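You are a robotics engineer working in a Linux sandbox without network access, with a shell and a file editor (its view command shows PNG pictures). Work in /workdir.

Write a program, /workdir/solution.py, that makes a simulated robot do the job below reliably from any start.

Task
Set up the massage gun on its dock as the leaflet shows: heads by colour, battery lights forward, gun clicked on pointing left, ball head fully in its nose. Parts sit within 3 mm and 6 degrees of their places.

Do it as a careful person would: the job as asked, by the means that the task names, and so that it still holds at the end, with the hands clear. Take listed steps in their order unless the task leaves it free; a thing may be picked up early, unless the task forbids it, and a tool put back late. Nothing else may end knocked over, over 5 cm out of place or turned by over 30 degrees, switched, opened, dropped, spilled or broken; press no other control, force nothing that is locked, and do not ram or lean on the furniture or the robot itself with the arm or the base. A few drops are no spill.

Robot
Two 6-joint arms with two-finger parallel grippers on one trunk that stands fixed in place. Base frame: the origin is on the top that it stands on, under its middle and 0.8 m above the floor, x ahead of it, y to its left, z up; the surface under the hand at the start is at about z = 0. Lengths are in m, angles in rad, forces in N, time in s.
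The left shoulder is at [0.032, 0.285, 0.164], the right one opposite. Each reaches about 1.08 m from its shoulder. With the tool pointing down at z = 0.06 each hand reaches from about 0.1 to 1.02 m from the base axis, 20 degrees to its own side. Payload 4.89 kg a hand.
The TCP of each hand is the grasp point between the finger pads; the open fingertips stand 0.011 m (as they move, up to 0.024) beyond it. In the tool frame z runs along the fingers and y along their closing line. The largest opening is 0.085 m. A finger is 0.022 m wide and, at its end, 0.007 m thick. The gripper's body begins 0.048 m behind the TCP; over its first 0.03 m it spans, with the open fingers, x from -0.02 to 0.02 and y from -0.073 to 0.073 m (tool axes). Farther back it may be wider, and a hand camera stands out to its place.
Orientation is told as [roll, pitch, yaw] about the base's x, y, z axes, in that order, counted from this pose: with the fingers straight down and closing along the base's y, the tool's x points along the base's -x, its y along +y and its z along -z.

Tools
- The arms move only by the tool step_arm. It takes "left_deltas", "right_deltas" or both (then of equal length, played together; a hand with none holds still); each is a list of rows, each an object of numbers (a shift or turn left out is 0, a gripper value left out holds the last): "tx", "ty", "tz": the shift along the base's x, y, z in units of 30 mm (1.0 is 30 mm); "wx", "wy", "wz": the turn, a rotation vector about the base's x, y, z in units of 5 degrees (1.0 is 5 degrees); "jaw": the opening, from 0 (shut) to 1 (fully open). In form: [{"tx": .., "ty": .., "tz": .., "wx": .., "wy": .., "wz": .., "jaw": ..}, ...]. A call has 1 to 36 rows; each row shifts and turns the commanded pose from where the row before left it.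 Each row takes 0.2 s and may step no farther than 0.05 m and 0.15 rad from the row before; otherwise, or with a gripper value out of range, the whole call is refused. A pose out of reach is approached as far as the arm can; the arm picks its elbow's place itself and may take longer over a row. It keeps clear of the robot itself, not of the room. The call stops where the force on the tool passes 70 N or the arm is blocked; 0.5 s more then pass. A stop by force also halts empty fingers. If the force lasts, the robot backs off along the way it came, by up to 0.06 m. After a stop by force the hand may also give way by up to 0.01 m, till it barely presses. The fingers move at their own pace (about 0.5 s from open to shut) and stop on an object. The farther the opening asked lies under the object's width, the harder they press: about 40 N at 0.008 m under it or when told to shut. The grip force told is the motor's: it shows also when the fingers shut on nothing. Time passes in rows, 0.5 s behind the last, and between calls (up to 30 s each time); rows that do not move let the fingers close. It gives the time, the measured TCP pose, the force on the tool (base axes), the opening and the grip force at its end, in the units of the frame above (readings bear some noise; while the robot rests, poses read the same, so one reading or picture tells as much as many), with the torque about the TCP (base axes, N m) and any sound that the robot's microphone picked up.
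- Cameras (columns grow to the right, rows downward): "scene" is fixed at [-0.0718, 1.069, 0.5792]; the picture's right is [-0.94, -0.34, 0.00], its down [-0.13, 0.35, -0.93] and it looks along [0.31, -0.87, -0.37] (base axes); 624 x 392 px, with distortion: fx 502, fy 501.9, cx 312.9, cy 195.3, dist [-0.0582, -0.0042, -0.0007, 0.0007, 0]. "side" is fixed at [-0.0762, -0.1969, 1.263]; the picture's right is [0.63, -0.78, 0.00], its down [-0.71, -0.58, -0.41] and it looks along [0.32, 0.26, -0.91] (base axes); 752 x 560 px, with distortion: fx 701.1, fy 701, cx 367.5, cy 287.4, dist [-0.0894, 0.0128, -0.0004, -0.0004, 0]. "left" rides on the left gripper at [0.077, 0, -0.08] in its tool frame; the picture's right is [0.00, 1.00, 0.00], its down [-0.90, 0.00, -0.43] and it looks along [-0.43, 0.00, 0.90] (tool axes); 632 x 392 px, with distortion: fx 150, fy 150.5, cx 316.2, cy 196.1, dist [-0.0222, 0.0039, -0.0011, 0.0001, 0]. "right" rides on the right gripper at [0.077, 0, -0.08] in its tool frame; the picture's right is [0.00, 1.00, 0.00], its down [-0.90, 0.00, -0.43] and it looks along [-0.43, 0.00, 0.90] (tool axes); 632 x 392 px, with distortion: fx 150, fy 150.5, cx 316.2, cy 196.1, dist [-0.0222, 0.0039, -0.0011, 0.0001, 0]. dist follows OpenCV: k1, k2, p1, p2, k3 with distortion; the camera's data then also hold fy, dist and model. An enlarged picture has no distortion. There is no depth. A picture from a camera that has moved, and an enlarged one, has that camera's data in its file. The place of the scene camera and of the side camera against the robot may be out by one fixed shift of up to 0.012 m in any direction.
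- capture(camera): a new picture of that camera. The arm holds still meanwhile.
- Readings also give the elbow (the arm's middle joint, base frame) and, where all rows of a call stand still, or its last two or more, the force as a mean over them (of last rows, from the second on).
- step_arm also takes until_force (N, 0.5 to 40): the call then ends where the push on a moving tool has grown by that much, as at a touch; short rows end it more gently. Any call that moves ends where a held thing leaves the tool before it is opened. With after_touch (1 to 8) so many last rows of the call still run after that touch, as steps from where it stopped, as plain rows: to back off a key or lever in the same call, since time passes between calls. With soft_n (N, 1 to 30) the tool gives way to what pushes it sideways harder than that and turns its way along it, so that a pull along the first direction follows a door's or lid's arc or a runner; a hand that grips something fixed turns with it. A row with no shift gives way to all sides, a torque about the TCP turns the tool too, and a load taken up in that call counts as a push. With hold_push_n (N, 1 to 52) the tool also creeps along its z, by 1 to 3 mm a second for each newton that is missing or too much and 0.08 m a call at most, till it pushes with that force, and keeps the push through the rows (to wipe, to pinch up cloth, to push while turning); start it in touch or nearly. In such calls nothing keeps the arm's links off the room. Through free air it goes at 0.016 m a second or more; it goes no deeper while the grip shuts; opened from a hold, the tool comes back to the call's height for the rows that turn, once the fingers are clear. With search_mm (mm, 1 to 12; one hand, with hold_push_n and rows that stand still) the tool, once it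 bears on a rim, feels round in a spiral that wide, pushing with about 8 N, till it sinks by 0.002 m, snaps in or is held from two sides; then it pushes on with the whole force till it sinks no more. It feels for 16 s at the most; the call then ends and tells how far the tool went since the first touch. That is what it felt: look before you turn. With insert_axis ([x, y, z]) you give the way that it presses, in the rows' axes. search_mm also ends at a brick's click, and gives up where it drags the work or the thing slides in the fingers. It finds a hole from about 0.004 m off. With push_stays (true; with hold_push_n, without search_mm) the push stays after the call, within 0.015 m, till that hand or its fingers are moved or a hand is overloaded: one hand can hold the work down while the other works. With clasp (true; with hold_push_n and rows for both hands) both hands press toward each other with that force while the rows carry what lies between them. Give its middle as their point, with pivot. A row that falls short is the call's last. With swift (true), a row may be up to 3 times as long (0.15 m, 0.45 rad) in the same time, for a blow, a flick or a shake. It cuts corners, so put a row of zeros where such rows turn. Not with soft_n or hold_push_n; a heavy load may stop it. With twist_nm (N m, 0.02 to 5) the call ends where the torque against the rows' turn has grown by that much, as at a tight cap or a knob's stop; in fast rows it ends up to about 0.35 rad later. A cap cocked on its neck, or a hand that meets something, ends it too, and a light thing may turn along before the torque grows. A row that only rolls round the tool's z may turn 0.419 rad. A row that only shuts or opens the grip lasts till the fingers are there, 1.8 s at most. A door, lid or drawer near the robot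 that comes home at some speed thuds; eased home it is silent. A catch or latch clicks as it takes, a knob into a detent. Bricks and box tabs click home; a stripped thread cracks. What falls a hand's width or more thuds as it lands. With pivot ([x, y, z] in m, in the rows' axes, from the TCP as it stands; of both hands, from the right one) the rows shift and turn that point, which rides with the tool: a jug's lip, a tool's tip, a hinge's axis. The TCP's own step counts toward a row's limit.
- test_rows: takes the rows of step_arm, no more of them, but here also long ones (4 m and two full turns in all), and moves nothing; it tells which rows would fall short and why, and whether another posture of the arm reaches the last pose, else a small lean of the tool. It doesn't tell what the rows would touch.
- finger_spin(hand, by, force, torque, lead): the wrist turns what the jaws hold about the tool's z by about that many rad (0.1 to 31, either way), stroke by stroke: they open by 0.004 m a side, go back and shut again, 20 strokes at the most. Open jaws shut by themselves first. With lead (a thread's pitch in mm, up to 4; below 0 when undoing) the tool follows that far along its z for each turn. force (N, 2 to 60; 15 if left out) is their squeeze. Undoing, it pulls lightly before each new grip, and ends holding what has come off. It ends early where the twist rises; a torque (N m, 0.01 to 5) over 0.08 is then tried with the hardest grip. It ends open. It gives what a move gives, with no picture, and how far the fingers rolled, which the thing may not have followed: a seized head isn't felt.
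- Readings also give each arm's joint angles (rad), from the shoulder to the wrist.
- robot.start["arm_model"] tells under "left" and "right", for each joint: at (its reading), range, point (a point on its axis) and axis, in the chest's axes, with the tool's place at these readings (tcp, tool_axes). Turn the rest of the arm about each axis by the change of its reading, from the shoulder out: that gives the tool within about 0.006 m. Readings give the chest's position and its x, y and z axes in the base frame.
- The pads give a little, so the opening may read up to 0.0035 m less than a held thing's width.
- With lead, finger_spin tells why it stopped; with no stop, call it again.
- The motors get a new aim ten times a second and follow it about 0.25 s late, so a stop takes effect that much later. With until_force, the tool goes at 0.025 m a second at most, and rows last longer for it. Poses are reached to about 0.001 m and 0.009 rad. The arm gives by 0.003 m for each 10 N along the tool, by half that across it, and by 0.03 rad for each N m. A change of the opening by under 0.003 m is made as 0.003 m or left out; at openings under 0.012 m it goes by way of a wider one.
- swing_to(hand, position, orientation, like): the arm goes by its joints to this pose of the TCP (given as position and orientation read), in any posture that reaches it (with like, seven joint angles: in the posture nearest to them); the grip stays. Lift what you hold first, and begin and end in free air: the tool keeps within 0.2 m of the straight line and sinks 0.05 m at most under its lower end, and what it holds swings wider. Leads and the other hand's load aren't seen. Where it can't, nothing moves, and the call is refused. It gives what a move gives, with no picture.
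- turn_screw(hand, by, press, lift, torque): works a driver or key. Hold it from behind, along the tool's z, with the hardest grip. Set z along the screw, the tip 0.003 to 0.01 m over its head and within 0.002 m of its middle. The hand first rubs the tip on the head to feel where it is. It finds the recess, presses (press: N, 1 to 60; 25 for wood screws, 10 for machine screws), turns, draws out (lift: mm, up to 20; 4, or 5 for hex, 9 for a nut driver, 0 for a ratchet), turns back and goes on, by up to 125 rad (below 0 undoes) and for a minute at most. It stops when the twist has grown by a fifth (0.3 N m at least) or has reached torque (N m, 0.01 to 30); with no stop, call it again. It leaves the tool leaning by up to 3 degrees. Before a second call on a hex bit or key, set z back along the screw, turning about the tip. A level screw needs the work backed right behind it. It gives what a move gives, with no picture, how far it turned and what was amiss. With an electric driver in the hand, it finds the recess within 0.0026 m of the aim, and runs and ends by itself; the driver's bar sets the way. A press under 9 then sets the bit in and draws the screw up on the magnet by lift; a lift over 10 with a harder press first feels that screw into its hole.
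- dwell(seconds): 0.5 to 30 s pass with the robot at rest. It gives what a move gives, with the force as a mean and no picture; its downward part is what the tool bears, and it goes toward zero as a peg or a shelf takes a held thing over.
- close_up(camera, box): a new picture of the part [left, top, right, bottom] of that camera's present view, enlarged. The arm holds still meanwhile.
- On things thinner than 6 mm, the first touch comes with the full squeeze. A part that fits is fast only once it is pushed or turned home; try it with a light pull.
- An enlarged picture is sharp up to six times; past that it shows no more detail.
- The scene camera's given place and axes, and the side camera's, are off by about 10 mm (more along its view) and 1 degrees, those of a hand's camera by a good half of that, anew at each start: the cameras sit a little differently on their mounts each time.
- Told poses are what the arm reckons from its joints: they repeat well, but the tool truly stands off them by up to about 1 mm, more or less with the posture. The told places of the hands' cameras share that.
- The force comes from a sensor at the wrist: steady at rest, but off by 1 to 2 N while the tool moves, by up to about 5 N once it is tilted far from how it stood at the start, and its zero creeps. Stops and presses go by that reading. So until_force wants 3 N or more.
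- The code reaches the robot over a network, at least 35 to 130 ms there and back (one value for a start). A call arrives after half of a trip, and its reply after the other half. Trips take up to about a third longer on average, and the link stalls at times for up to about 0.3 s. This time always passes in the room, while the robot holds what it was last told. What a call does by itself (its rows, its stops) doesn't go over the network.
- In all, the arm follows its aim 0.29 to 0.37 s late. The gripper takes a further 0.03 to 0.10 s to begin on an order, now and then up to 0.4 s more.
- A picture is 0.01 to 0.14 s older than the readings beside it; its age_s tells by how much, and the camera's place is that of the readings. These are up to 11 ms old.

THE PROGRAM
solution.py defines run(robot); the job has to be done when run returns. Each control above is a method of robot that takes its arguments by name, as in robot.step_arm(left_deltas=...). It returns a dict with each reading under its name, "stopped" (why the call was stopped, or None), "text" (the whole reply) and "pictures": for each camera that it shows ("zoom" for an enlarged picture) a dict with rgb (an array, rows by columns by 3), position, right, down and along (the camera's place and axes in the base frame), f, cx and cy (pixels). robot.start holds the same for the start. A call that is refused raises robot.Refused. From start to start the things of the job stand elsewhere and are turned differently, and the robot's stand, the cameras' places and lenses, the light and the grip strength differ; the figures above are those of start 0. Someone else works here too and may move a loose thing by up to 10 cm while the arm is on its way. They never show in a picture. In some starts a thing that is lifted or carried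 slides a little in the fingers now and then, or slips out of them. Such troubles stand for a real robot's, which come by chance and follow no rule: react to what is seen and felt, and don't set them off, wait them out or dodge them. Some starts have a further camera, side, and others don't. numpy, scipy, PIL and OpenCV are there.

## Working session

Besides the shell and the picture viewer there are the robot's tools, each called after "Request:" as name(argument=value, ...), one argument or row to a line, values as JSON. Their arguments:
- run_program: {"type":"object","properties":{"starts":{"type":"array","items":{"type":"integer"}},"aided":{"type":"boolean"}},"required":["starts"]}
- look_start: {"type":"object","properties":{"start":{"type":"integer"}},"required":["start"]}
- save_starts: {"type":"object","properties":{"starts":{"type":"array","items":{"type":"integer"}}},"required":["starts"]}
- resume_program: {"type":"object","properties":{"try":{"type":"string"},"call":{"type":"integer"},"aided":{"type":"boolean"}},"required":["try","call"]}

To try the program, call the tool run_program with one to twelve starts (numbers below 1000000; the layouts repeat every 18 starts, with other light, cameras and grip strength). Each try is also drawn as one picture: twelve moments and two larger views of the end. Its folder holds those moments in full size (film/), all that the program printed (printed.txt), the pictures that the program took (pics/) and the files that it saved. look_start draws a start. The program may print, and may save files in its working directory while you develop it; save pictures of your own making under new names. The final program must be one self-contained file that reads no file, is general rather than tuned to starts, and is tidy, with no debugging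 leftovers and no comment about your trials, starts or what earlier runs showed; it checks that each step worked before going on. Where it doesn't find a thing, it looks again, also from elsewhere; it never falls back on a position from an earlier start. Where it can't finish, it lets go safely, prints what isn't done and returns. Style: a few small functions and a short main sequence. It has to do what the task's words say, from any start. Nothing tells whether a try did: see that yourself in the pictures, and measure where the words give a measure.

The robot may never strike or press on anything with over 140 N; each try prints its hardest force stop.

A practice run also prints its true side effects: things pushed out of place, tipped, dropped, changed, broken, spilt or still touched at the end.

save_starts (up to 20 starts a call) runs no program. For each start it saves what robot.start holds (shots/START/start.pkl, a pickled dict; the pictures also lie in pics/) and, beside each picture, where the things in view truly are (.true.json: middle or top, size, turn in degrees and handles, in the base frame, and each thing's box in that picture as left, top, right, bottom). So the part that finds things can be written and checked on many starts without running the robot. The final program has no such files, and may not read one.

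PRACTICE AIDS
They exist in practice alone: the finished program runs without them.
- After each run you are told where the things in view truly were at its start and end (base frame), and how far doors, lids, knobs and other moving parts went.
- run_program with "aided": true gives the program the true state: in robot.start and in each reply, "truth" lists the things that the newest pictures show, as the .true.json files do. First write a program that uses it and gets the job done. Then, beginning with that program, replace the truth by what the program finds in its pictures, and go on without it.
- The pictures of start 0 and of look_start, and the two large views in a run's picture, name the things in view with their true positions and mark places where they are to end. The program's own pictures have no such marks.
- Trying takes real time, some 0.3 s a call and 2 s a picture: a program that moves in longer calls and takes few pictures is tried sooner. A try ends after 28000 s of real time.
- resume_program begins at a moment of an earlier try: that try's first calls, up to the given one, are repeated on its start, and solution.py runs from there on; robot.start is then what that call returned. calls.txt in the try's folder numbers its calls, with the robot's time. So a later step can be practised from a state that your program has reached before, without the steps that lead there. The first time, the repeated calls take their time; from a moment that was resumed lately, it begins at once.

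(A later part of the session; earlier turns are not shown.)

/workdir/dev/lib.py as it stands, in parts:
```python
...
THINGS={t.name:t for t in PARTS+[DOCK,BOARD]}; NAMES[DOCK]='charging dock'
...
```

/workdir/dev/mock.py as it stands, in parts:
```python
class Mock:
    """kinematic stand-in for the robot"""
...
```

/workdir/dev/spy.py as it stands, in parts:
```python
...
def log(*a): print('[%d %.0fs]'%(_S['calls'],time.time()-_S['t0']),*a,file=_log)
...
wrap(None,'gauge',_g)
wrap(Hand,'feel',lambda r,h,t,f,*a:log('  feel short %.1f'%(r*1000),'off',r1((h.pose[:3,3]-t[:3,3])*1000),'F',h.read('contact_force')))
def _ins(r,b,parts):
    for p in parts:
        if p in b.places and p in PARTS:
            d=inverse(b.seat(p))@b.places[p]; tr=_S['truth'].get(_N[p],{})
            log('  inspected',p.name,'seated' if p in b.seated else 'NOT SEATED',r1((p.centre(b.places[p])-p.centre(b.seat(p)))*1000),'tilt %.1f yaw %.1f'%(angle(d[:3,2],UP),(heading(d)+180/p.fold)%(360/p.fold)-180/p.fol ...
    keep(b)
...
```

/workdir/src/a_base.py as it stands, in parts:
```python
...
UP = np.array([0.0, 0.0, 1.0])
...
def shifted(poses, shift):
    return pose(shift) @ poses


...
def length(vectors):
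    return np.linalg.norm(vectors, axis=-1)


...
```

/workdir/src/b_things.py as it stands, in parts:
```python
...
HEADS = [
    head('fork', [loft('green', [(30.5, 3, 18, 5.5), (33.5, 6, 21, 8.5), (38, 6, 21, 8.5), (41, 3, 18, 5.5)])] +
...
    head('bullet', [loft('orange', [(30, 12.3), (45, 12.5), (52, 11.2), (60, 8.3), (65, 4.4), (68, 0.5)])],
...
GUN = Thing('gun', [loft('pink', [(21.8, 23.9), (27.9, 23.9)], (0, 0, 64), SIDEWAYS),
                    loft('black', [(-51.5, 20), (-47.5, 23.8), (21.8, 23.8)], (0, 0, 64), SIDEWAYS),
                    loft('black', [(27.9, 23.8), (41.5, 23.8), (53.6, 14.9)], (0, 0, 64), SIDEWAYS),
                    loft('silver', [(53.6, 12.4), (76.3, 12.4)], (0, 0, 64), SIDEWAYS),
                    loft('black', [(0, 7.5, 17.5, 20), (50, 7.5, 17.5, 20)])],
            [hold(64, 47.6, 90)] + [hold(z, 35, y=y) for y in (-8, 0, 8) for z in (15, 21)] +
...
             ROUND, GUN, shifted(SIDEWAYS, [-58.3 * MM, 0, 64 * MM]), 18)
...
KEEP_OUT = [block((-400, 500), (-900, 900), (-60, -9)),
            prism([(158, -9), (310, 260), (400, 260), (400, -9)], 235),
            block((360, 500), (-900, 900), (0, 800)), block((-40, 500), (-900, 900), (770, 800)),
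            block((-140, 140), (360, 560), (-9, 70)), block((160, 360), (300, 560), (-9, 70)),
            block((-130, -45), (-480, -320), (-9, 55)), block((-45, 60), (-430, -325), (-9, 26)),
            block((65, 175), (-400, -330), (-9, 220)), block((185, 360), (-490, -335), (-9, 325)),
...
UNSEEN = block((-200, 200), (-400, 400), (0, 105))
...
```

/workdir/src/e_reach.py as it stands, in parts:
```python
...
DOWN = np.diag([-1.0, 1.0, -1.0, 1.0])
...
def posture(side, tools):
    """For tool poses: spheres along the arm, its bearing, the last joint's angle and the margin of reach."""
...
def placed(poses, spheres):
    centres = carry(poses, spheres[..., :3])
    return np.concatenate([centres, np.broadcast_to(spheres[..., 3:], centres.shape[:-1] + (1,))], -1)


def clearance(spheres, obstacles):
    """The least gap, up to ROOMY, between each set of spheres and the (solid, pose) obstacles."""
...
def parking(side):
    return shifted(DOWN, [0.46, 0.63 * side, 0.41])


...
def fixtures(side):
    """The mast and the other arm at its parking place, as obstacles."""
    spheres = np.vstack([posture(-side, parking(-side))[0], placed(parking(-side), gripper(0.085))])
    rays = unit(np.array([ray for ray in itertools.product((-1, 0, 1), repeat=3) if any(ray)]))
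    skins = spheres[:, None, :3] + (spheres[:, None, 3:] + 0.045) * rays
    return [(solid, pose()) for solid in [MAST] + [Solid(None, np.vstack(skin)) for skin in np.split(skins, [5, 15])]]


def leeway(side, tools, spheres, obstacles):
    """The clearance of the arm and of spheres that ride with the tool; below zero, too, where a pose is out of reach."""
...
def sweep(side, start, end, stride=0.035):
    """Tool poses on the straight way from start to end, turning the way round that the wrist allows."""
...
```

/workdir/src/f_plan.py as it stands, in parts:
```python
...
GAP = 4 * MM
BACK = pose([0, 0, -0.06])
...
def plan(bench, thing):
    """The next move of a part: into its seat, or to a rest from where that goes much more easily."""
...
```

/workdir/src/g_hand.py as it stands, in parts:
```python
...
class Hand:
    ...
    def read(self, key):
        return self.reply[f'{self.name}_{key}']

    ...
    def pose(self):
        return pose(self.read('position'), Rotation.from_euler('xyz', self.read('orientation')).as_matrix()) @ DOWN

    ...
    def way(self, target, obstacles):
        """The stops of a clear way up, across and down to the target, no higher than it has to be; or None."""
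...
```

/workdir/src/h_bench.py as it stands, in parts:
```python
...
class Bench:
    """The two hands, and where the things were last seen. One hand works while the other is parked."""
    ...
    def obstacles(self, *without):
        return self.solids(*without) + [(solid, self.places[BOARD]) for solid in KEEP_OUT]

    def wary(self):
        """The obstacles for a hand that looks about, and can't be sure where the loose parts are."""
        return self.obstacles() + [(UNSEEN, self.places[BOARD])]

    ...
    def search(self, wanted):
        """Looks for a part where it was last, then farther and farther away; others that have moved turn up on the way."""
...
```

```bash
cd /workdir; grep -E "ball|gun" runs/020_start206/log.txt | tail -4 | cut -c1-170; cat > dev/brief.py <<'E'
# usage: brief.py RUN [starts]: the notable lines of the logs
import sys,glob,re,numpy as np
for f in sorted(glob.glob('/workdir/runs/%s_start*/log.txt'%sys.argv[1])):
    if sys.argv[2:] and f.split('start')[1].split('/')[0] not in sys.argv[2:]: continue
    L=open(f).read().split('\n'); print('##',f.split('/')[3],L[-2][:40]); last=None; n=0; part=''
    for l in L:
        l=re.sub(r' \d+s\]',']',l); l=re.sub(r' +',' ',l); show=False
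        if 'MOVE' in l:
            p=l.split('MOVE ')[1].split(' cost')[0]; show=p.split()[0]==part.split()[0] if part else False; part=p
            show|=float(l.split('cost ')[1].split()[0])>12
        m=re.search(r'err (\[[^\]]*\])',l); e=np.linalg.norm(eval(m.group(1))) if m else 0
        if 'gauge' in l: show=e>2.2 or np.linalg.norm(eval(re.search(r'tip shift (\[[^\]]*\])',l).group(1)))>3.5
        if 'confirm' in l: show=e>3 or 'False' in l
        if ' find ' in l: show=e>3 or 'merit' not in l or float(l.split('merit ')[1].split()[0])<0.56
        if 'feel short' in l: show=float(l.split('short ')[1].split()[0])>8.5
        if any(k in l for k in ('TROUBLE','REVIEW','search','NOT SEATED','Error','File ','clicked False')) or 'reply' in l and 'snap' not in l: show=True
        if show:
            key=re.sub(r'^\[\d+\]','',l)
            if key==last or key in (globals().get('seen') or ()): n+=1; continue
            seen=[last,key]; last=key; print('  ',l[:175], '' if 'MOVE' in l or ' find' in l or 'confirm' in l or 'insp' in l else '<'+part[:6]+'>')
    if n: print('   (%d repeats)'%n)
E
python3 dev/brief.py 020 200 203 207 209 210 214 215
```

```text
[337 1183s]   confirm gun True [333, 335, 337] share 0.74 vis 1525 err [-0.6, 1.6, 0.0] tilt 0.1/0 dyaw 0.5
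[337 1183s]   confirm ball head True [333, 335, 337] share 0.86 vis 177 err [-0.9, 0.7, 0.0] tilt 95.0/96
[337 1183s]   inspected gun seated [-0.6, -0.5, -0.3] tilt 0.0 yaw 0.7 | true [0.265, 0.05, 0.141] -90.0 0 
[337 1183s]   inspected ball head seated [-1.2, 1.7, -2.4] tilt 5.5 yaw 1.7 | true [0.265, 0.131, 0.159] 153.0 96 [0.7, 1.2, 2.3]
## 020_start200 [277 972s] END
   [203] search gun <gun ri>
   [211] == MOVE gun right cost 7.9 w 35 lean 26/60 from [0.388, -0.292, 0.03] to [0.265, 0.049, 0.14] cam [0.5, -0.0, -0.9] 
## 020_start203 [366 1220s] END
   [82] search battery <batter>
   [90] find battery 4 merit 0.47 err [41.0, 249.6, -32.5] tilt 85.6/0 dyaw 92.2 at [0.43, -0.056, 0.027] 
   [98] find battery 4 merit 0.32 err [-91.7, 83.2, -7.2] tilt 127.5/0 dyaw 51.8 at [0.297, -0.223, 0.052] 
   [107] !! TROUBLE in pick : the right hand has no clear way <bullet>
   [107] == MOVE bullet head right cost 11.9 w 25 lean 30/60 from [0.335, 0.087, 0.021] to [0.294, -0.146, 0.059] cam [-0.3, -0.4, 0.9] 
   [180] feel short 19.9 off [0.5, 0.4, 19.9] F [-0.6, 0.2, 0.3] <cushio>
   [248] search gun <gun ri>
   [256] == MOVE gun right cost 7.9 w 35 lean 25/60 from [0.387, -0.343, 0.031] to [0.264, -0.001, 0.14] cam [0.5, -0.0, -0.9] 
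   [291] !! TROUBLE in pick : the right hand has no clear way <ball h>
   [291] == MOVE ball head left cost 3.5 w 36 lean 0/0 from [0.251, 0.13, 0.028] to [0.265, 0.076, 0.16] cam [0.0, 1.0, -0.0] 
   [297] confirm spiked head True [293, 295, 297] share 0.75 vis 411 err [0.1, -2.4, -1.8] tilt 0.1/0 dyaw 1.7 
   [297] == MOVE bullet head right cost 19.7 w 25 lean 15/15 from [0.335, 0.087, 0.021] to [0.388, 0.138, 0.022] cam [-0.5, 0.8, -0.3] 
   [306] reply right stopped in row 22 (right hand): the held thing left the tool; the comm None F [0.3, -0.1, 0.8] at [0.3619, 0.1149, 0.1468] w 0.0157 <bullet>
   [306] !! TROUBLE in put : the right hand was stopped: stopped in row 22 (right hand): the held thing left the tool; the commanded pose is now the measured one <bullet>
   [308] search bullet head <bullet>
   [316] == MOVE bullet head left cost 14.4 w 25 lean 45/45 from [0.364, 0.117, 0.02] to [0.294, -0.147, 0.058] cam [0.7, 0.2, -0.7] 
   (46 repeats)
## 020_start207 [337 1130s] END
   [83] feel short 21.3 off [-0.1, 0.5, 21.3] F [-0.6, -0.2, -0.4] <bullet>
   [140] REVIEW: gone ['cushion head'] [138, 140] <spiked>
   [140] search cushion head <spiked>
   [173] == MOVE cushion head left cost 6.6 w 34 lean 30/45 from [0.335, 0.193, 0.023] to [0.236, -0.094, 0.052] cam [-0.4, 0.6, -0.7] 
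   [210] feel short 19.1 off [0.2, -0.4, 19.1] F [1.0, 0.3, 0.8] <wedge >
   [245] == MOVE gun left cost 13.9 w 48 lean 3/0 from [0.353, -0.306, 0.031] to [0.389, 0.191, 0.033] cam [-1.0, -0.0, -0.0] 
   [263] search gun <gun le>
   [271] == MOVE gun left cost 8.8 w 35 lean 25/60 from [0.387, 0.193, 0.031] to [0.265, 0.051, 0.141] cam [0.5, 0.0, -0.9] 
   (1 repeats)
## 020_start209 [263 968s] END
## 020_start210 [297 962s] END
   [55] gauge [55] shares [0.88, 0.73] vis 244 tip shift [0.7, 0.3, -0.3] rot [0.4, 0.5, -0.0] err [1.7, 1.1, -1.1] tilt 0.8/1 dyaw 0.3 <fork h>
   [160] gauge [160] shares [0.93, 0.97] vis 147 tip shift [-1.7, 0.1, -0.5] rot [0.3, 0.2, -0.2] err [2.2, 0.2, -1.4] tilt 0.5/1 dyaw 0.0 <wedge >
   [179] gauge [179] shares [0.71, 0.57] vis 398 tip shift [0.8, -1.0, 2.4] rot [-0.1, -0.9, 0.2] err [1.4, 1.6, 0.7] tilt 1.1/0 dyaw 0.0 <batter>
   [188] == MOVE gun right cost 22.0 w 25 lean 15/15 from [0.258, -0.369, 0.032] to [0.39, 0.091, 0.033] cam [-0.8, 0.5, 0.3] 
   [204] search gun <gun ri>
   [212] == MOVE gun right cost 9.0 w 35 lean 26/60 from [0.389, 0.089, 0.031] to [0.266, -0.049, 0.141] cam [0.5, 0.0, -0.9] 
   [216] confirm gun False [216] share 0.21 vis 333 err [36.2, 9.6, -0.7] tilt 85.5/86 dyaw 2.8 
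   [216] !! TROUBLE in pick : the gun is not where it was <gun ri>
   [216] search gun <gun ri>
   [224] == MOVE gun right cost 9.0 w 35 lean 26/60 from [0.355, 0.08, 0.031] to [0.266, -0.049, 0.141] cam [0.5, 0.0, -0.9] 
   [239] feel short 19.6 off [0.1, -0.4, 19.6] F [-1.6, -1.0, -1.9] <gun ri>
## 020_start214 [310 1085s] END
   [85] feel short 20.5 off [-0.4, 0.1, 20.5] F [-1.0, 0.0, 0.0] <bullet>
   [87] gauge [87] shares [0.8, 0.56] vis 163 tip shift [1.2, 1.1, -1.5] rot [-0.0, 0.3, 0.0] err [-1.9, 0.2, 1.4] tilt 0.4/0 <bullet>
   [215] search gun <gun ri>
   [224] == MOVE gun right cost 8.7 w 35 lean 25/60 from [0.339, 0.202, 0.032] to [0.265, 0.1, 0.14] cam [0.5, -0.0, -0.9] 
   [227] !! TROUBLE in pick : the right hand has no clear way <gun ri>
   [227] == MOVE gun right cost 7.7 w 35 lean 25/60 from [0.339, 0.202, 0.032] to [0.265, 0.1, 0.14] cam [0.5, -0.0, -0.9] 
   [244] == MOVE gun right cost 7.9 w 35 lean 25/60 from [0.339, 0.202, 0.032] to [0.264, 0.1, 0.14] cam [0.5, -0.0, -0.9] 
   (21 repeats)
## 020_start215 [299 969s] END
   [77] reply right stopped in row 5 (right hand): the held thing left the tool; the comma None F [-0.3, 0.3, -0.5] at [0.3407, 0.0638, 0.1567] w 0.0164 <bullet>
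   [77] !! TROUBLE in put : the right hand was stopped: stopped in row 5 (right hand): the held thing left the tool; the commanded pose is now the measured one <bullet>
   [79] search bullet head <bullet>
   [87] == MOVE bullet head right cost 1.4 w 25 lean 0/0 from [0.362, 0.114, 0.041] to [0.294, -0.096, 0.058] cam [-0.7, -0.7, 0.0] 
   [151] inspected spiked head NOT SEATED [-0.5, 0.2, -0.9] tilt 0.0 yaw -5.1 | true [0.236, -0.152, 0.053] -98.0 0  
   [151] == MOVE spiked head right cost 1.0 w 32 lean 0/0 from [0.236, -0.153, 0.051] to [0.236, -0.153, 0.052] cam [-0.8, -0.6, -0.0] 
   [204] gauge [204] shares [0.88, 0.64] vis 185 tip shift [-0.1, -1.3, 3.5] rot [0.3, -1.9, 0.1] err [0.3, -0.9, 0.6] tilt 2.2/1 dyaw -0.1 <wedge >
```

```bash
cd /workdir; cat >> dev/lib.py <<'E'
def bench_at(run,no):
    """a Bench on the mock at a logged state; hand poses from the last view before it"""
    exec(open('/workdir/dev/mock.py').read(),globals())
    d=glob.glob('/workdir/runs/%s*'%run)[0]; st=pickle.load(open(d+'/state_%d.pkl'%no,'rb')); b=Bench(Mock(0))
    b.places={THINGS[k]:v for k,v in st['places'].items()}; b.seated={THINGS[k] for k in st['seated']}; b.hand=b.hands[st['hand']=='right']
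    n=max(int(f.split('_')[-1][:-4]) for f in glob.glob(d+'/view_*.pkl') if int(f.split('_')[-1][:-4])<=no); s=pickle.load(open(d+'/view_%d.pkl'%n,'rb'))
    for h in b.hands: set_tool(h,s['tool'] if h.name==s['hand'] else parking(h.side),s['width'])
    return b
def set_tool(h,T,w):
    h.reply=dict(h.reply); h.reply.update({h.name+'_position':T[:3,3].tolist(),h.name+'_orientation':Rotation.from_matrix((T@DOWN)[:3,:3]).as_euler('xyz').tolist(),h.name+'_width':w})
def blame(b,h,tools,obstacles=None):
    ob=b.obstacles() if obstacles is None else obstacles; names={id(s):t.name+str(i) for t in THINGS.values() for i,s in enumerate(t.solids)}; names.update({id(s):'keep%d'%i for i,s in enumerate(KEEP_OUT)}); names[id(UNSEEN)]='unseen'
    g=leeway(h.side,tools,h.spheres,ob); T=tools[g.argmin()][None]; arm,be,ro,m=posture(h.side,T); al=np.concatenate([arm,placed(T,h.spheres)],1)
    c=[clearance(al,[o])[0] for o in ob+fixtures(h.side)]; k=int(np.argmin(c)); up=(length(al[:,12::2,None,:3]-arm[:,None,:5,:3])-al[:,12::2,None,3]).min()-0.085
    return 'min %.0f at %d/%d (ends %.0f %.0f): %s %.0f margin %.0f upper %.0f roll %.1f'%(g.min()*1000,g.argmin(),len(g),g[0]*1000,g[-1]*1000,names.get(id((ob+fixtures(h.side))[k][0]),'fix%d'%(k-len(ob))),c[k]*1000,m[0]*1000,up*1000,ro[0])
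E
cat dev/mock.py | head -12; grep -E "^\[(107|227|291) " runs/020_start203/log.txt runs/020_start214/log.txt | cut -c1-170 | uniq | head -12
cat > /tmp/a.py <<'E'
exec(open('/workdir/dev/lib.py').read())
for run,no,th in (('020_start203',107,HEADS[1]),('020_start203',291,BALL),('020_start214',227,GUN)):
    b=bench_at(run,no); m=plan(b,th); h=b.hand; print(run,no,m.hand.name,h.name,'at',h.pose[:3,3].round(3),h.pose[:3,2].round(2))
    T=m.start@m.grasp@BACK if h is m.hand else parking(h.side); ob=b.obstacles() if h is m.hand else b.wary()
    if h is m.hand: set_tool(h,h.pose,m.width+2*GAP)
    print(' target',T[:3,3].round(3),T[:3,2].round(2),h.way(T,ob) is not None)
    for H in (0.25,0.4):
        H=max(H,h.pose[2,3],T[2,3]); st=[h.pose]+[shifted(e,UP*(H-e[2,3])) for e in (h.pose,T)]+[T]
        for a,c in itertools.pairwise(st): print('   ',round(H,2),blame(b,h,sweep(h.side,a,c,0.015),ob))
E
python3 /tmp/a.py
```

```text
class Mock:
    """kinematic stand-in for the robot"""
    class Refused(Exception): pass
    def __init__(s,n):
        import json
        s.start=pickle.load(open(f'/workdir/shots/{n}/start.pkl','rb')); th={}
        for f in glob.glob(f'/workdir/shots/{n}/pics/*.true.json'):
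            for t in json.load(open(f))['things']: th[t['name']]=t
        s.start['truth']=list(th.values()); s.r=dict(s.start); s.clock=0
    def step_arm(s,left_deltas=(),right_deltas=(),**k):
        for h,rows in(('left',left_deltas),('right',right_deltas)):
            T=tool_of(s.r[h+'_position'],s.r[h+'_orientation']); s.r=dict(s.r); assert len(rows)<=36
runs/020_start203/log.txt:[107 446s] !! TROUBLE in pick : the right hand has no clear way
runs/020_start203/log.txt:[107 446s] == MOVE bullet head right cost 11.9 w 25 lean 30/60 from [0.335, 0.087, 0.021] to [0.294, -0.146, 0.059] cam [-0.3, -0.4, 0.9]
runs/020_start203/log.txt:[291 972s]   confirm dock True [289, 291] share 0.95 vis 1212 err [-0.1, -2.1, -0.7] tilt 0.1/0 dyaw -0.0
runs/020_start203/log.txt:[291 972s]   confirm gun True [289, 291] share 0.77 vis 1065 err [-1.0, -1.1, -0.3] tilt 0.1/0 dyaw 0.4
runs/020_start203/log.txt:[291 972s]   inspected gun seated [-0.9, 0.4, 0.6] tilt 0.0 yaw 0.4 | true [0.265, 0.0, 0.141] -90.0 0 
runs/020_start203/log.txt:[291 973s] == MOVE ball head left cost 3.5 w 36 lean 0/0 from [0.251, 0.13, 0.028] to [0.265, 0.076, 0.16] cam [0.0, 1.0, -0.0]
runs/020_start203/log.txt:[291 973s] !! TROUBLE in pick : the right hand has no clear way
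runs/020_start203/log.txt:[291 973s] == MOVE ball head left cost 3.5 w 36 lean 0/0 from [0.251, 0.13, 0.028] to [0.265, 0.076, 0.16] cam [0.0, 1.0, -0.0]
runs/020_start203/log.txt:[291 973s] !! TROUBLE in pick : the right hand has no clear way
runs/020_start203/log.txt:[291 973s] == MOVE ball head left cost 3.5 w 36 lean 0/0 from [0.251, 0.13, 0.028] to [0.265, 0.076, 0.16] cam [0.0, 1.0, -0.0]
runs/020_start203/log.txt:[291 973s] !! TROUBLE in pick : the right hand has no clear way
runs/020_start203/log.txt:[291 974s] == MOVE ball head left cost 3.5 w 36 lean 0/0 from [0.251, 0.13, 0.028] to [0.265, 0.076, 0.16] cam [0.0, 1.0, -0.0]
020_start203 107 right right at [ 0.358 -0.39   0.293] [ 0.    0.57 -0.82]
 target [0.296 0.108 0.09 ] [ 0.45 -0.23 -0.87] False
    0.29 min 25 at 0/1 (ends 25 25): dock0 25 margin 137 upper 159 roll -1.9
    0.29 min -5 at 33/34 (ends 25 -5): fix1 -5 margin 208 upper 257 roll 1.6
    0.29 min -4 at 0/14 (ends -4 5): fix1 -4 margin 208 upper 257 roll 1.6
    0.4 min 25 at 0/8 (ends 25 25): dock0 25 margin 137 upper 165 roll -1.9
    0.4 min -1 at 33/34 (ends 25 -1): fix1 -1 margin 154 upper 257 roll 1.6
    0.4 min -8 at 2/21 (ends -6 5): fix1 -8 margin 184 upper 257 roll 1.6
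020_start203 291 left right at [0.353 0.074 0.327] [-0.23 -0.63 -0.74]
 target [ 0.46 -0.63  0.41] [ 0.  0. -1.] False
    0.41 min 1 at 5/6 (ends 21 1): dock0 25 margin 2 upper 140 roll 2.0
    0.41 min 7 at 0/48 (ends 7 25): dock0 25 margin 14 upper 162 roll 2.0
    0.41 min 25 at 0/1 (ends 25 25): unseen -10 margin 222 upper 257 roll -0.8
    0.41 min 1 at 5/6 (ends 21 1): dock0 25 margin 2 upper 140 roll 2.0
    0.41 min 7 at 0/48 (ends 7 25): dock0 25 margin 14 upper 162 roll 2.0
    0.41 min 25 at 0/1 (ends 25 25): unseen -10 margin 222 upper 257 roll -0.8
020_start214 227 right right at [ 0.46 -0.63  0.41] [ 0.  0. -1.]
 target [0.331 0.215 0.105] [-0.2  -0.37 -0.91] False
    0.41 min 25 at 0/1 (ends 25 25): dock0 25 margin 222 upper 257 roll -0.8
    0.41 min -22 at 56/57 (ends 25 -22): fix0 20 margin -43 upper 219 roll -0.1
    0.41 min -17 at 0/21 (ends -17 25): fix0 18 margin -35 upper 212 roll -0.1
    0.41 min 25 at 0/1 (ends 25 25): dock0 25 margin 222 upper 257 roll -0.8
    0.41 min -22 at 56/57 (ends 25 -22): fix0 20 margin -43 upper 219 roll -0.1
    0.41 min -17 at 0/21 (ends -17 25): fix0 18 margin -35 upper 212 roll -0.1
```

```bash
cd /workdir && wc -l src/*.py dev/*.py && cat src/a_base.py src/b_things.py
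```

```text
  136 src/a_base.py
   85 src/b_things.py
  193 src/c_see.py
  135 src/d_find.py
  111 src/e_reach.py
   84 src/f_plan.py
  119 src/g_hand.py
  150 src/h_bench.py
  229 src/i_job.py
   39 dev/basic.py
   21 dev/brief.py
   40 dev/cal0.py
   29 dev/collect.py
   48 dev/dims.py
   18 dev/dims2.py
    9 dev/ed.py
   36 dev/exp1.py
   14 dev/exp2.py
   13 dev/exp3.py
   21 dev/exp4.py
   18 dev/exp_head.py
   11 dev/grid.py
   59 dev/lib.py
   23 dev/mock.py
   27 dev/montage.py
   19 dev/probe.py
    6 dev/resume.py
   80 dev/spy.py
   13 dev/tfind.py
   16 dev/tplan.py
 1802 total
"""Sets up the massage gun on its dock: six heads by colour, battery, gun, ball head.

The hand cameras are calibrated on the dock. Every part is found by fitting its outline to
pictures, carried with a grasp that is clear at both ends, and checked where it was put.
Poses are 4x4 matrices in the base frame and lengths are metres; shape tables are millimetres.
"""
import collections
import contextlib
import functools
import itertools

import cv2
import numpy as np
from scipy import ndimage
from scipy.spatial import ConvexHull
from scipy.spatial.transform import Rotation

MM = 0.001
UP = np.array([0.0, 0.0, 1.0])
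RAYS = Rotation.random(60, random_state=0).apply(UP)


class Trouble(Exception):
    """A step did not work out."""


# ---------------------------------------------------------------- poses

def pose(position=(0, 0, 0), axes=np.eye(3)):
    position, axes = np.asarray(position, float), np.asarray(axes, float)
    out = np.zeros(np.broadcast_shapes(position.shape[:-1], axes.shape[:-2]) + (4, 4))
    out[..., :3, :3], out[..., :3, 3], out[..., 3, 3] = axes, position, 1
    return out


def spin(axis, degrees):
    """The turn(s) about the x, y or z axis."""
    vector = np.multiply.outer(np.radians(degrees), np.eye(3)['xyz'.index(axis)])
    return pose(axes=Rotation.from_rotvec(vector).as_matrix())


def nudge(step):
    """The pose(s) for a shift followed by a rotation vector."""
    step = np.asarray(step, float)
    return pose(step[..., :3], Rotation.from_rotvec(step[..., 3:]).as_matrix())


def shifted(poses, shift):
    return pose(shift) @ poses


def carry(poses, points):
    return points @ np.swapaxes(poses[..., :3, :3], -1, -2) + poses[..., None, :3, 3]


def inverse(poses):
    return np.linalg.inv(poses)


def length(vectors):
    return np.linalg.norm(vectors, axis=-1)


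def unit(vectors):
    return vectors / np.maximum(length(vectors), 1e-9)[..., None]


def angle(a, b):
    return np.degrees(np.arccos(np.clip(np.sum(unit(a) * unit(b), -1), -1, 1)))


def apart(a, b):
    """Distance and angle in degrees between poses."""
    trace = np.sum(a[..., :3, :3] * b[..., :3, :3], (-1, -2))
    return length(a[..., :3, 3] - b[..., :3, 3]), np.degrees(np.arccos(np.clip((trace - 1) / 2, -1, 1)))


def heading(poses):
    return np.degrees(np.arctan2(poses[..., 1, 0], poses[..., 0, 0]))


def level(place, height):
    return shifted(spin('z', heading(place)), [*place[:2, 3], height])


def ramp(value, low, high):
    return np.clip((value - low) / (high - low), 0, 1)


# ---------------------------------------------------------------- shapes

class Solid:
    """A convex piece of one colour."""

    def __init__(self, colour, corners):
        hull = ConvexHull(corners)
        self.colour = colour
        self.corners = hull.points[hull.vertices]
        self.planes = np.unique(hull.equations.round(6), axis=0)
        self.low, self.high = self.corners.min(0), self.corners.max(0)
        self.middle = (self.low + self.high) / 2
        self.rough = self.corners[np.unique((RAYS @ self.corners.T).argmax(1))]

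    def distance(self, points):
        return (points @ self.planes[:, :3].T + self.planes[:, 3]).max(-1)

    def hides(self, eye, points):
        """Whether the solid lies between the eye and each of the points."""
        start = self.planes[:, :3] @ eye + self.planes[:, 3] + 0.15 * MM
        rate = (points - eye) @ self.planes[:, :3].T + 1e-12
        enter = np.where(rate < 0, -start / rate, 0).max(-1)
        leave = np.where(rate > 0, -start / rate, 1).min(-1)
        return np.maximum(enter, 0) < np.minimum(leave, 1)


def loft(colour, sections, at=(0, 0, 0), turn=np.eye(4), steps=7):
    """A solid through sections (z, radius) or (z, corner radius, half x, half y)."""
    arc = np.linspace(0, np.pi / 2, steps)
    corners = []
    for z, radius, *half in sections:
        quarter = np.subtract(half or [radius, radius], radius) + radius * np.c_[np.cos(arc), np.sin(arc)]
        corners += [np.c_[quarter * signs, np.full(steps, z)] for signs in itertools.product((1, -1), repeat=2)]
    return Solid(colour, (carry(turn, np.vstack(corners)) + at) * MM)


def block(xs, ys, zs, colour=None):
    return Solid(colour, np.array(list(itertools.product(xs, ys, zs))) * MM)


def prism(profile, half_width):
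    return Solid(None, np.array([(x, y, z) for x, z in profile for y in (-half_width, half_width)]) * MM)


def dome(z, radius, first=0):
    return [(z + radius * np.sin(a), radius * np.cos(a)) for a in np.radians(np.arange(first, 91, 15))]

# ---------------------------------------------------------------- the things of the job

class Thing:
    """A rigid thing. Its first solid is the one to look for; it enters its seat along its own -z.

    holds: where the fingers may close on it, the best first; fold: how many turns about z look alike;
    seat: its place on its base, kept as seen from the dock; depth: how far it goes in there.
    """

    def __init__(self, name, solids, holds=(), fold=1, base=None, seat=np.eye(4), depth=0):
        self.name, self.solids, self.holds, self.fold = name, solids, holds, fold
        self.base, self.seat, self.depth = base, base.seat @ seat if base else seat, depth * MM
        self.corners = np.vstack([solid.corners for solid in solids])
        self.middle = (self.corners.min(0) + self.corners.max(0)) / 2
        self.radius = length(self.corners - self.middle).max()
        self.alike = spin('z', np.arange(fold) * 360 / fold)

    def centre(self, places):
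        return carry(places, self.middle[None])[..., 0, :]


def hold(z, width, turn=0, x=0, y=0, rise=0):
    """A pose whose y axis is a line along which the fingers may close, and the width there."""
    return pose(MM * np.array([x, y, z])) @ spin('z', turn - 90) @ spin('x', rise), width * MM


ROUND = 24
BOARD_TOP, DOCK_TOP = 9 * MM, 43 * MM
SOCKETS = {'green': (29, -102), 'orange': (29, -45), 'blue': (29, 12),
           'red': (-29, -102), 'yellow': (-29, -45), 'purple': (-29, 12)}
BOARD = Thing('board', [block((-135, 135), (-300, 300), (-9, 0), 'grey'), block((57, 93), (-165, 165), (0, 22), 'wood'),
                        loft('wood', [(0, 10.5), (15, 10.5)], (-30, -232, 0)), block((-81, -59), (202, 208), (0, 10), 'wood')])
DOCK = Thing('dock', [loft('white', [(-34, 16, 62, 135), (0, 16, 62, 135)])] +
             [loft(colour, [(0, 21.35), (0.2, 21.35)], (x, y, 0), steps=9) for colour, (x, y) in SOCKETS.items()])
STEM = [loft('black', [(18, 11.5), (30, 11.5)]), loft('black', [(0, 6.8), (1.2, 8), (18, 8)])]
SIDEWAYS = spin('y', -90)


def head(name, solids, holds, fold):
    seat = shifted(spin('z', -90), np.r_[SOCKETS[solids[0].colour], -18] * MM)
    return Thing(name + ' head', solids + STEM, holds, fold, DOCK, seat, 18)


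HEADS = [
    head('fork', [loft('green', [(30.5, 3, 18, 5.5), (33.5, 6, 21, 8.5), (38, 6, 21, 8.5), (41, 3, 18, 5.5)])] +
         [loft('green', [(37, 7.9)] + dome(59.1, 7.9), (x, 0, 0)) for x in (-13.1, 13.1)], [hold(40, 17, 90), hold(40, 42)], 2),
    head('bullet', [loft('orange', [(30, 12.3), (45, 12.5), (52, 11.2), (60, 8.3), (65, 4.4), (68, 0.5)])],
         [hold(38, 25)], ROUND),
    head('flat', [loft('blue', [(30, 11.5), (36, 17), (46.5, 17), (48, 15.5)])], [hold(40, 34)], ROUND),
    head('spiked', [loft('red', [(30, 12), (34, 16), (45.5, 16), (47, 14.5)])] +
         [loft('red', [(47, 3.6), (51, 3.6), (55, 0.3)], spin('z', turn)[:3, 0] * -out, steps=3)
          for turn, out in [(0, 0)] + [(72 * k, 10.5) for k in range(5)]], [hold(39, 32, turn) for turn in (0, 12, 24)], 5),
    head('cushion', [loft('yellow', [(30, 12), (34, 17), (49, 17), (52, 15), (56, 0.5)])], [hold(41, 34)], ROUND),
    head('wedge', [loft('purple', [(30, 1.5, 14.5, 9.5), (32, 3, 16, 11), (64, 2.4, 16, 3.2), (66, 0.8, 14.5, 1.7)])],
         [hold(41, 32), hold(30, 23, 90)], 2)]
BATTERY = Thing('battery', [loft('black', [(82, 5.5, 11.5, 13.5), (100, 5.5, 11.5, 13.5)]),
                            loft('silver', [(0, 9, 18, 20), (82, 9, 18, 20)])],
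                [hold(z, width, turn) for z in (68, 52) for width, turn in ((36, 0), (40, 90))],
                1, DOCK, shifted(spin('z', -90), [0, 88 * MM, -28 * MM]), 28)
LIGHTS = MM * np.array([(x, -20.3, z) for x in (-1, 0, 1) for z in range(53, 74)])
GUN = Thing('gun', [loft('pink', [(21.8, 23.9), (27.9, 23.9)], (0, 0, 64), SIDEWAYS),
                    loft('black', [(-51.5, 20), (-47.5, 23.8), (21.8, 23.8)], (0, 0, 64), SIDEWAYS),
                    loft('black', [(27.9, 23.8), (41.5, 23.8), (53.6, 14.9)], (0, 0, 64), SIDEWAYS),
                    loft('silver', [(53.6, 12.4), (76.3, 12.4)], (0, 0, 64), SIDEWAYS),
                    loft('black', [(0, 7.5, 17.5, 20), (50, 7.5, 17.5, 20)])],
            [hold(64, 47.6, 90)] + [hold(z, 35, y=y) for y in (-8, 0, 8) for z in (15, 21)] +
            [hold(64, width, 90, x, rise=90) for x, width in ((-33, 47.6), (35, 47.6), (41, 47.6), (-66, 24.8))],
            1, BATTERY, pose([0, 0, 82 * MM]), 18)
BALL = Thing('ball head', [loft('pink', dome(46, 18.1, -60))] + STEM, [hold(46, 36, turn) for turn in range(45, 136, 15)],
             ROUND, GUN, shifted(SIDEWAYS, [-58.3 * MM, 0, 64 * MM]), 18)
BALL.alike = BALL.alike[:1]  # It hangs straightest in the nose when it stays the same way up.
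PARTS = HEADS + [BATTERY, GUN, BALL]

# Round the board the bench is cluttered: the hands keep out of these spaces, given from the board's middle.
KEEP_OUT = [block((-400, 500), (-900, 900), (-60, -9)),
            prism([(158, -9), (310, 260), (400, 260), (400, -9)], 235),
            block((360, 500), (-900, 900), (0, 800)), block((-40, 500), (-900, 900), (770, 800)),
            block((-140, 140), (360, 560), (-9, 70)), block((160, 360), (300, 560), (-9, 70)),
            block((-130, -45), (-480, -320), (-9, 55)), block((-45, 60), (-430, -325), (-9, 26)),
            block((65, 175), (-400, -330), (-9, 220)), block((185, 360), (-490, -335), (-9, 325)),
            block((-140, 360), (-700, -430), (-9, 80))]
UNSEEN = block((-200, 200), (-400, 400), (0, 105))
MAST = prism([(-200, 0), (55, 0), (55, 200), (-30, 900), (-200, 900)], 50)
```

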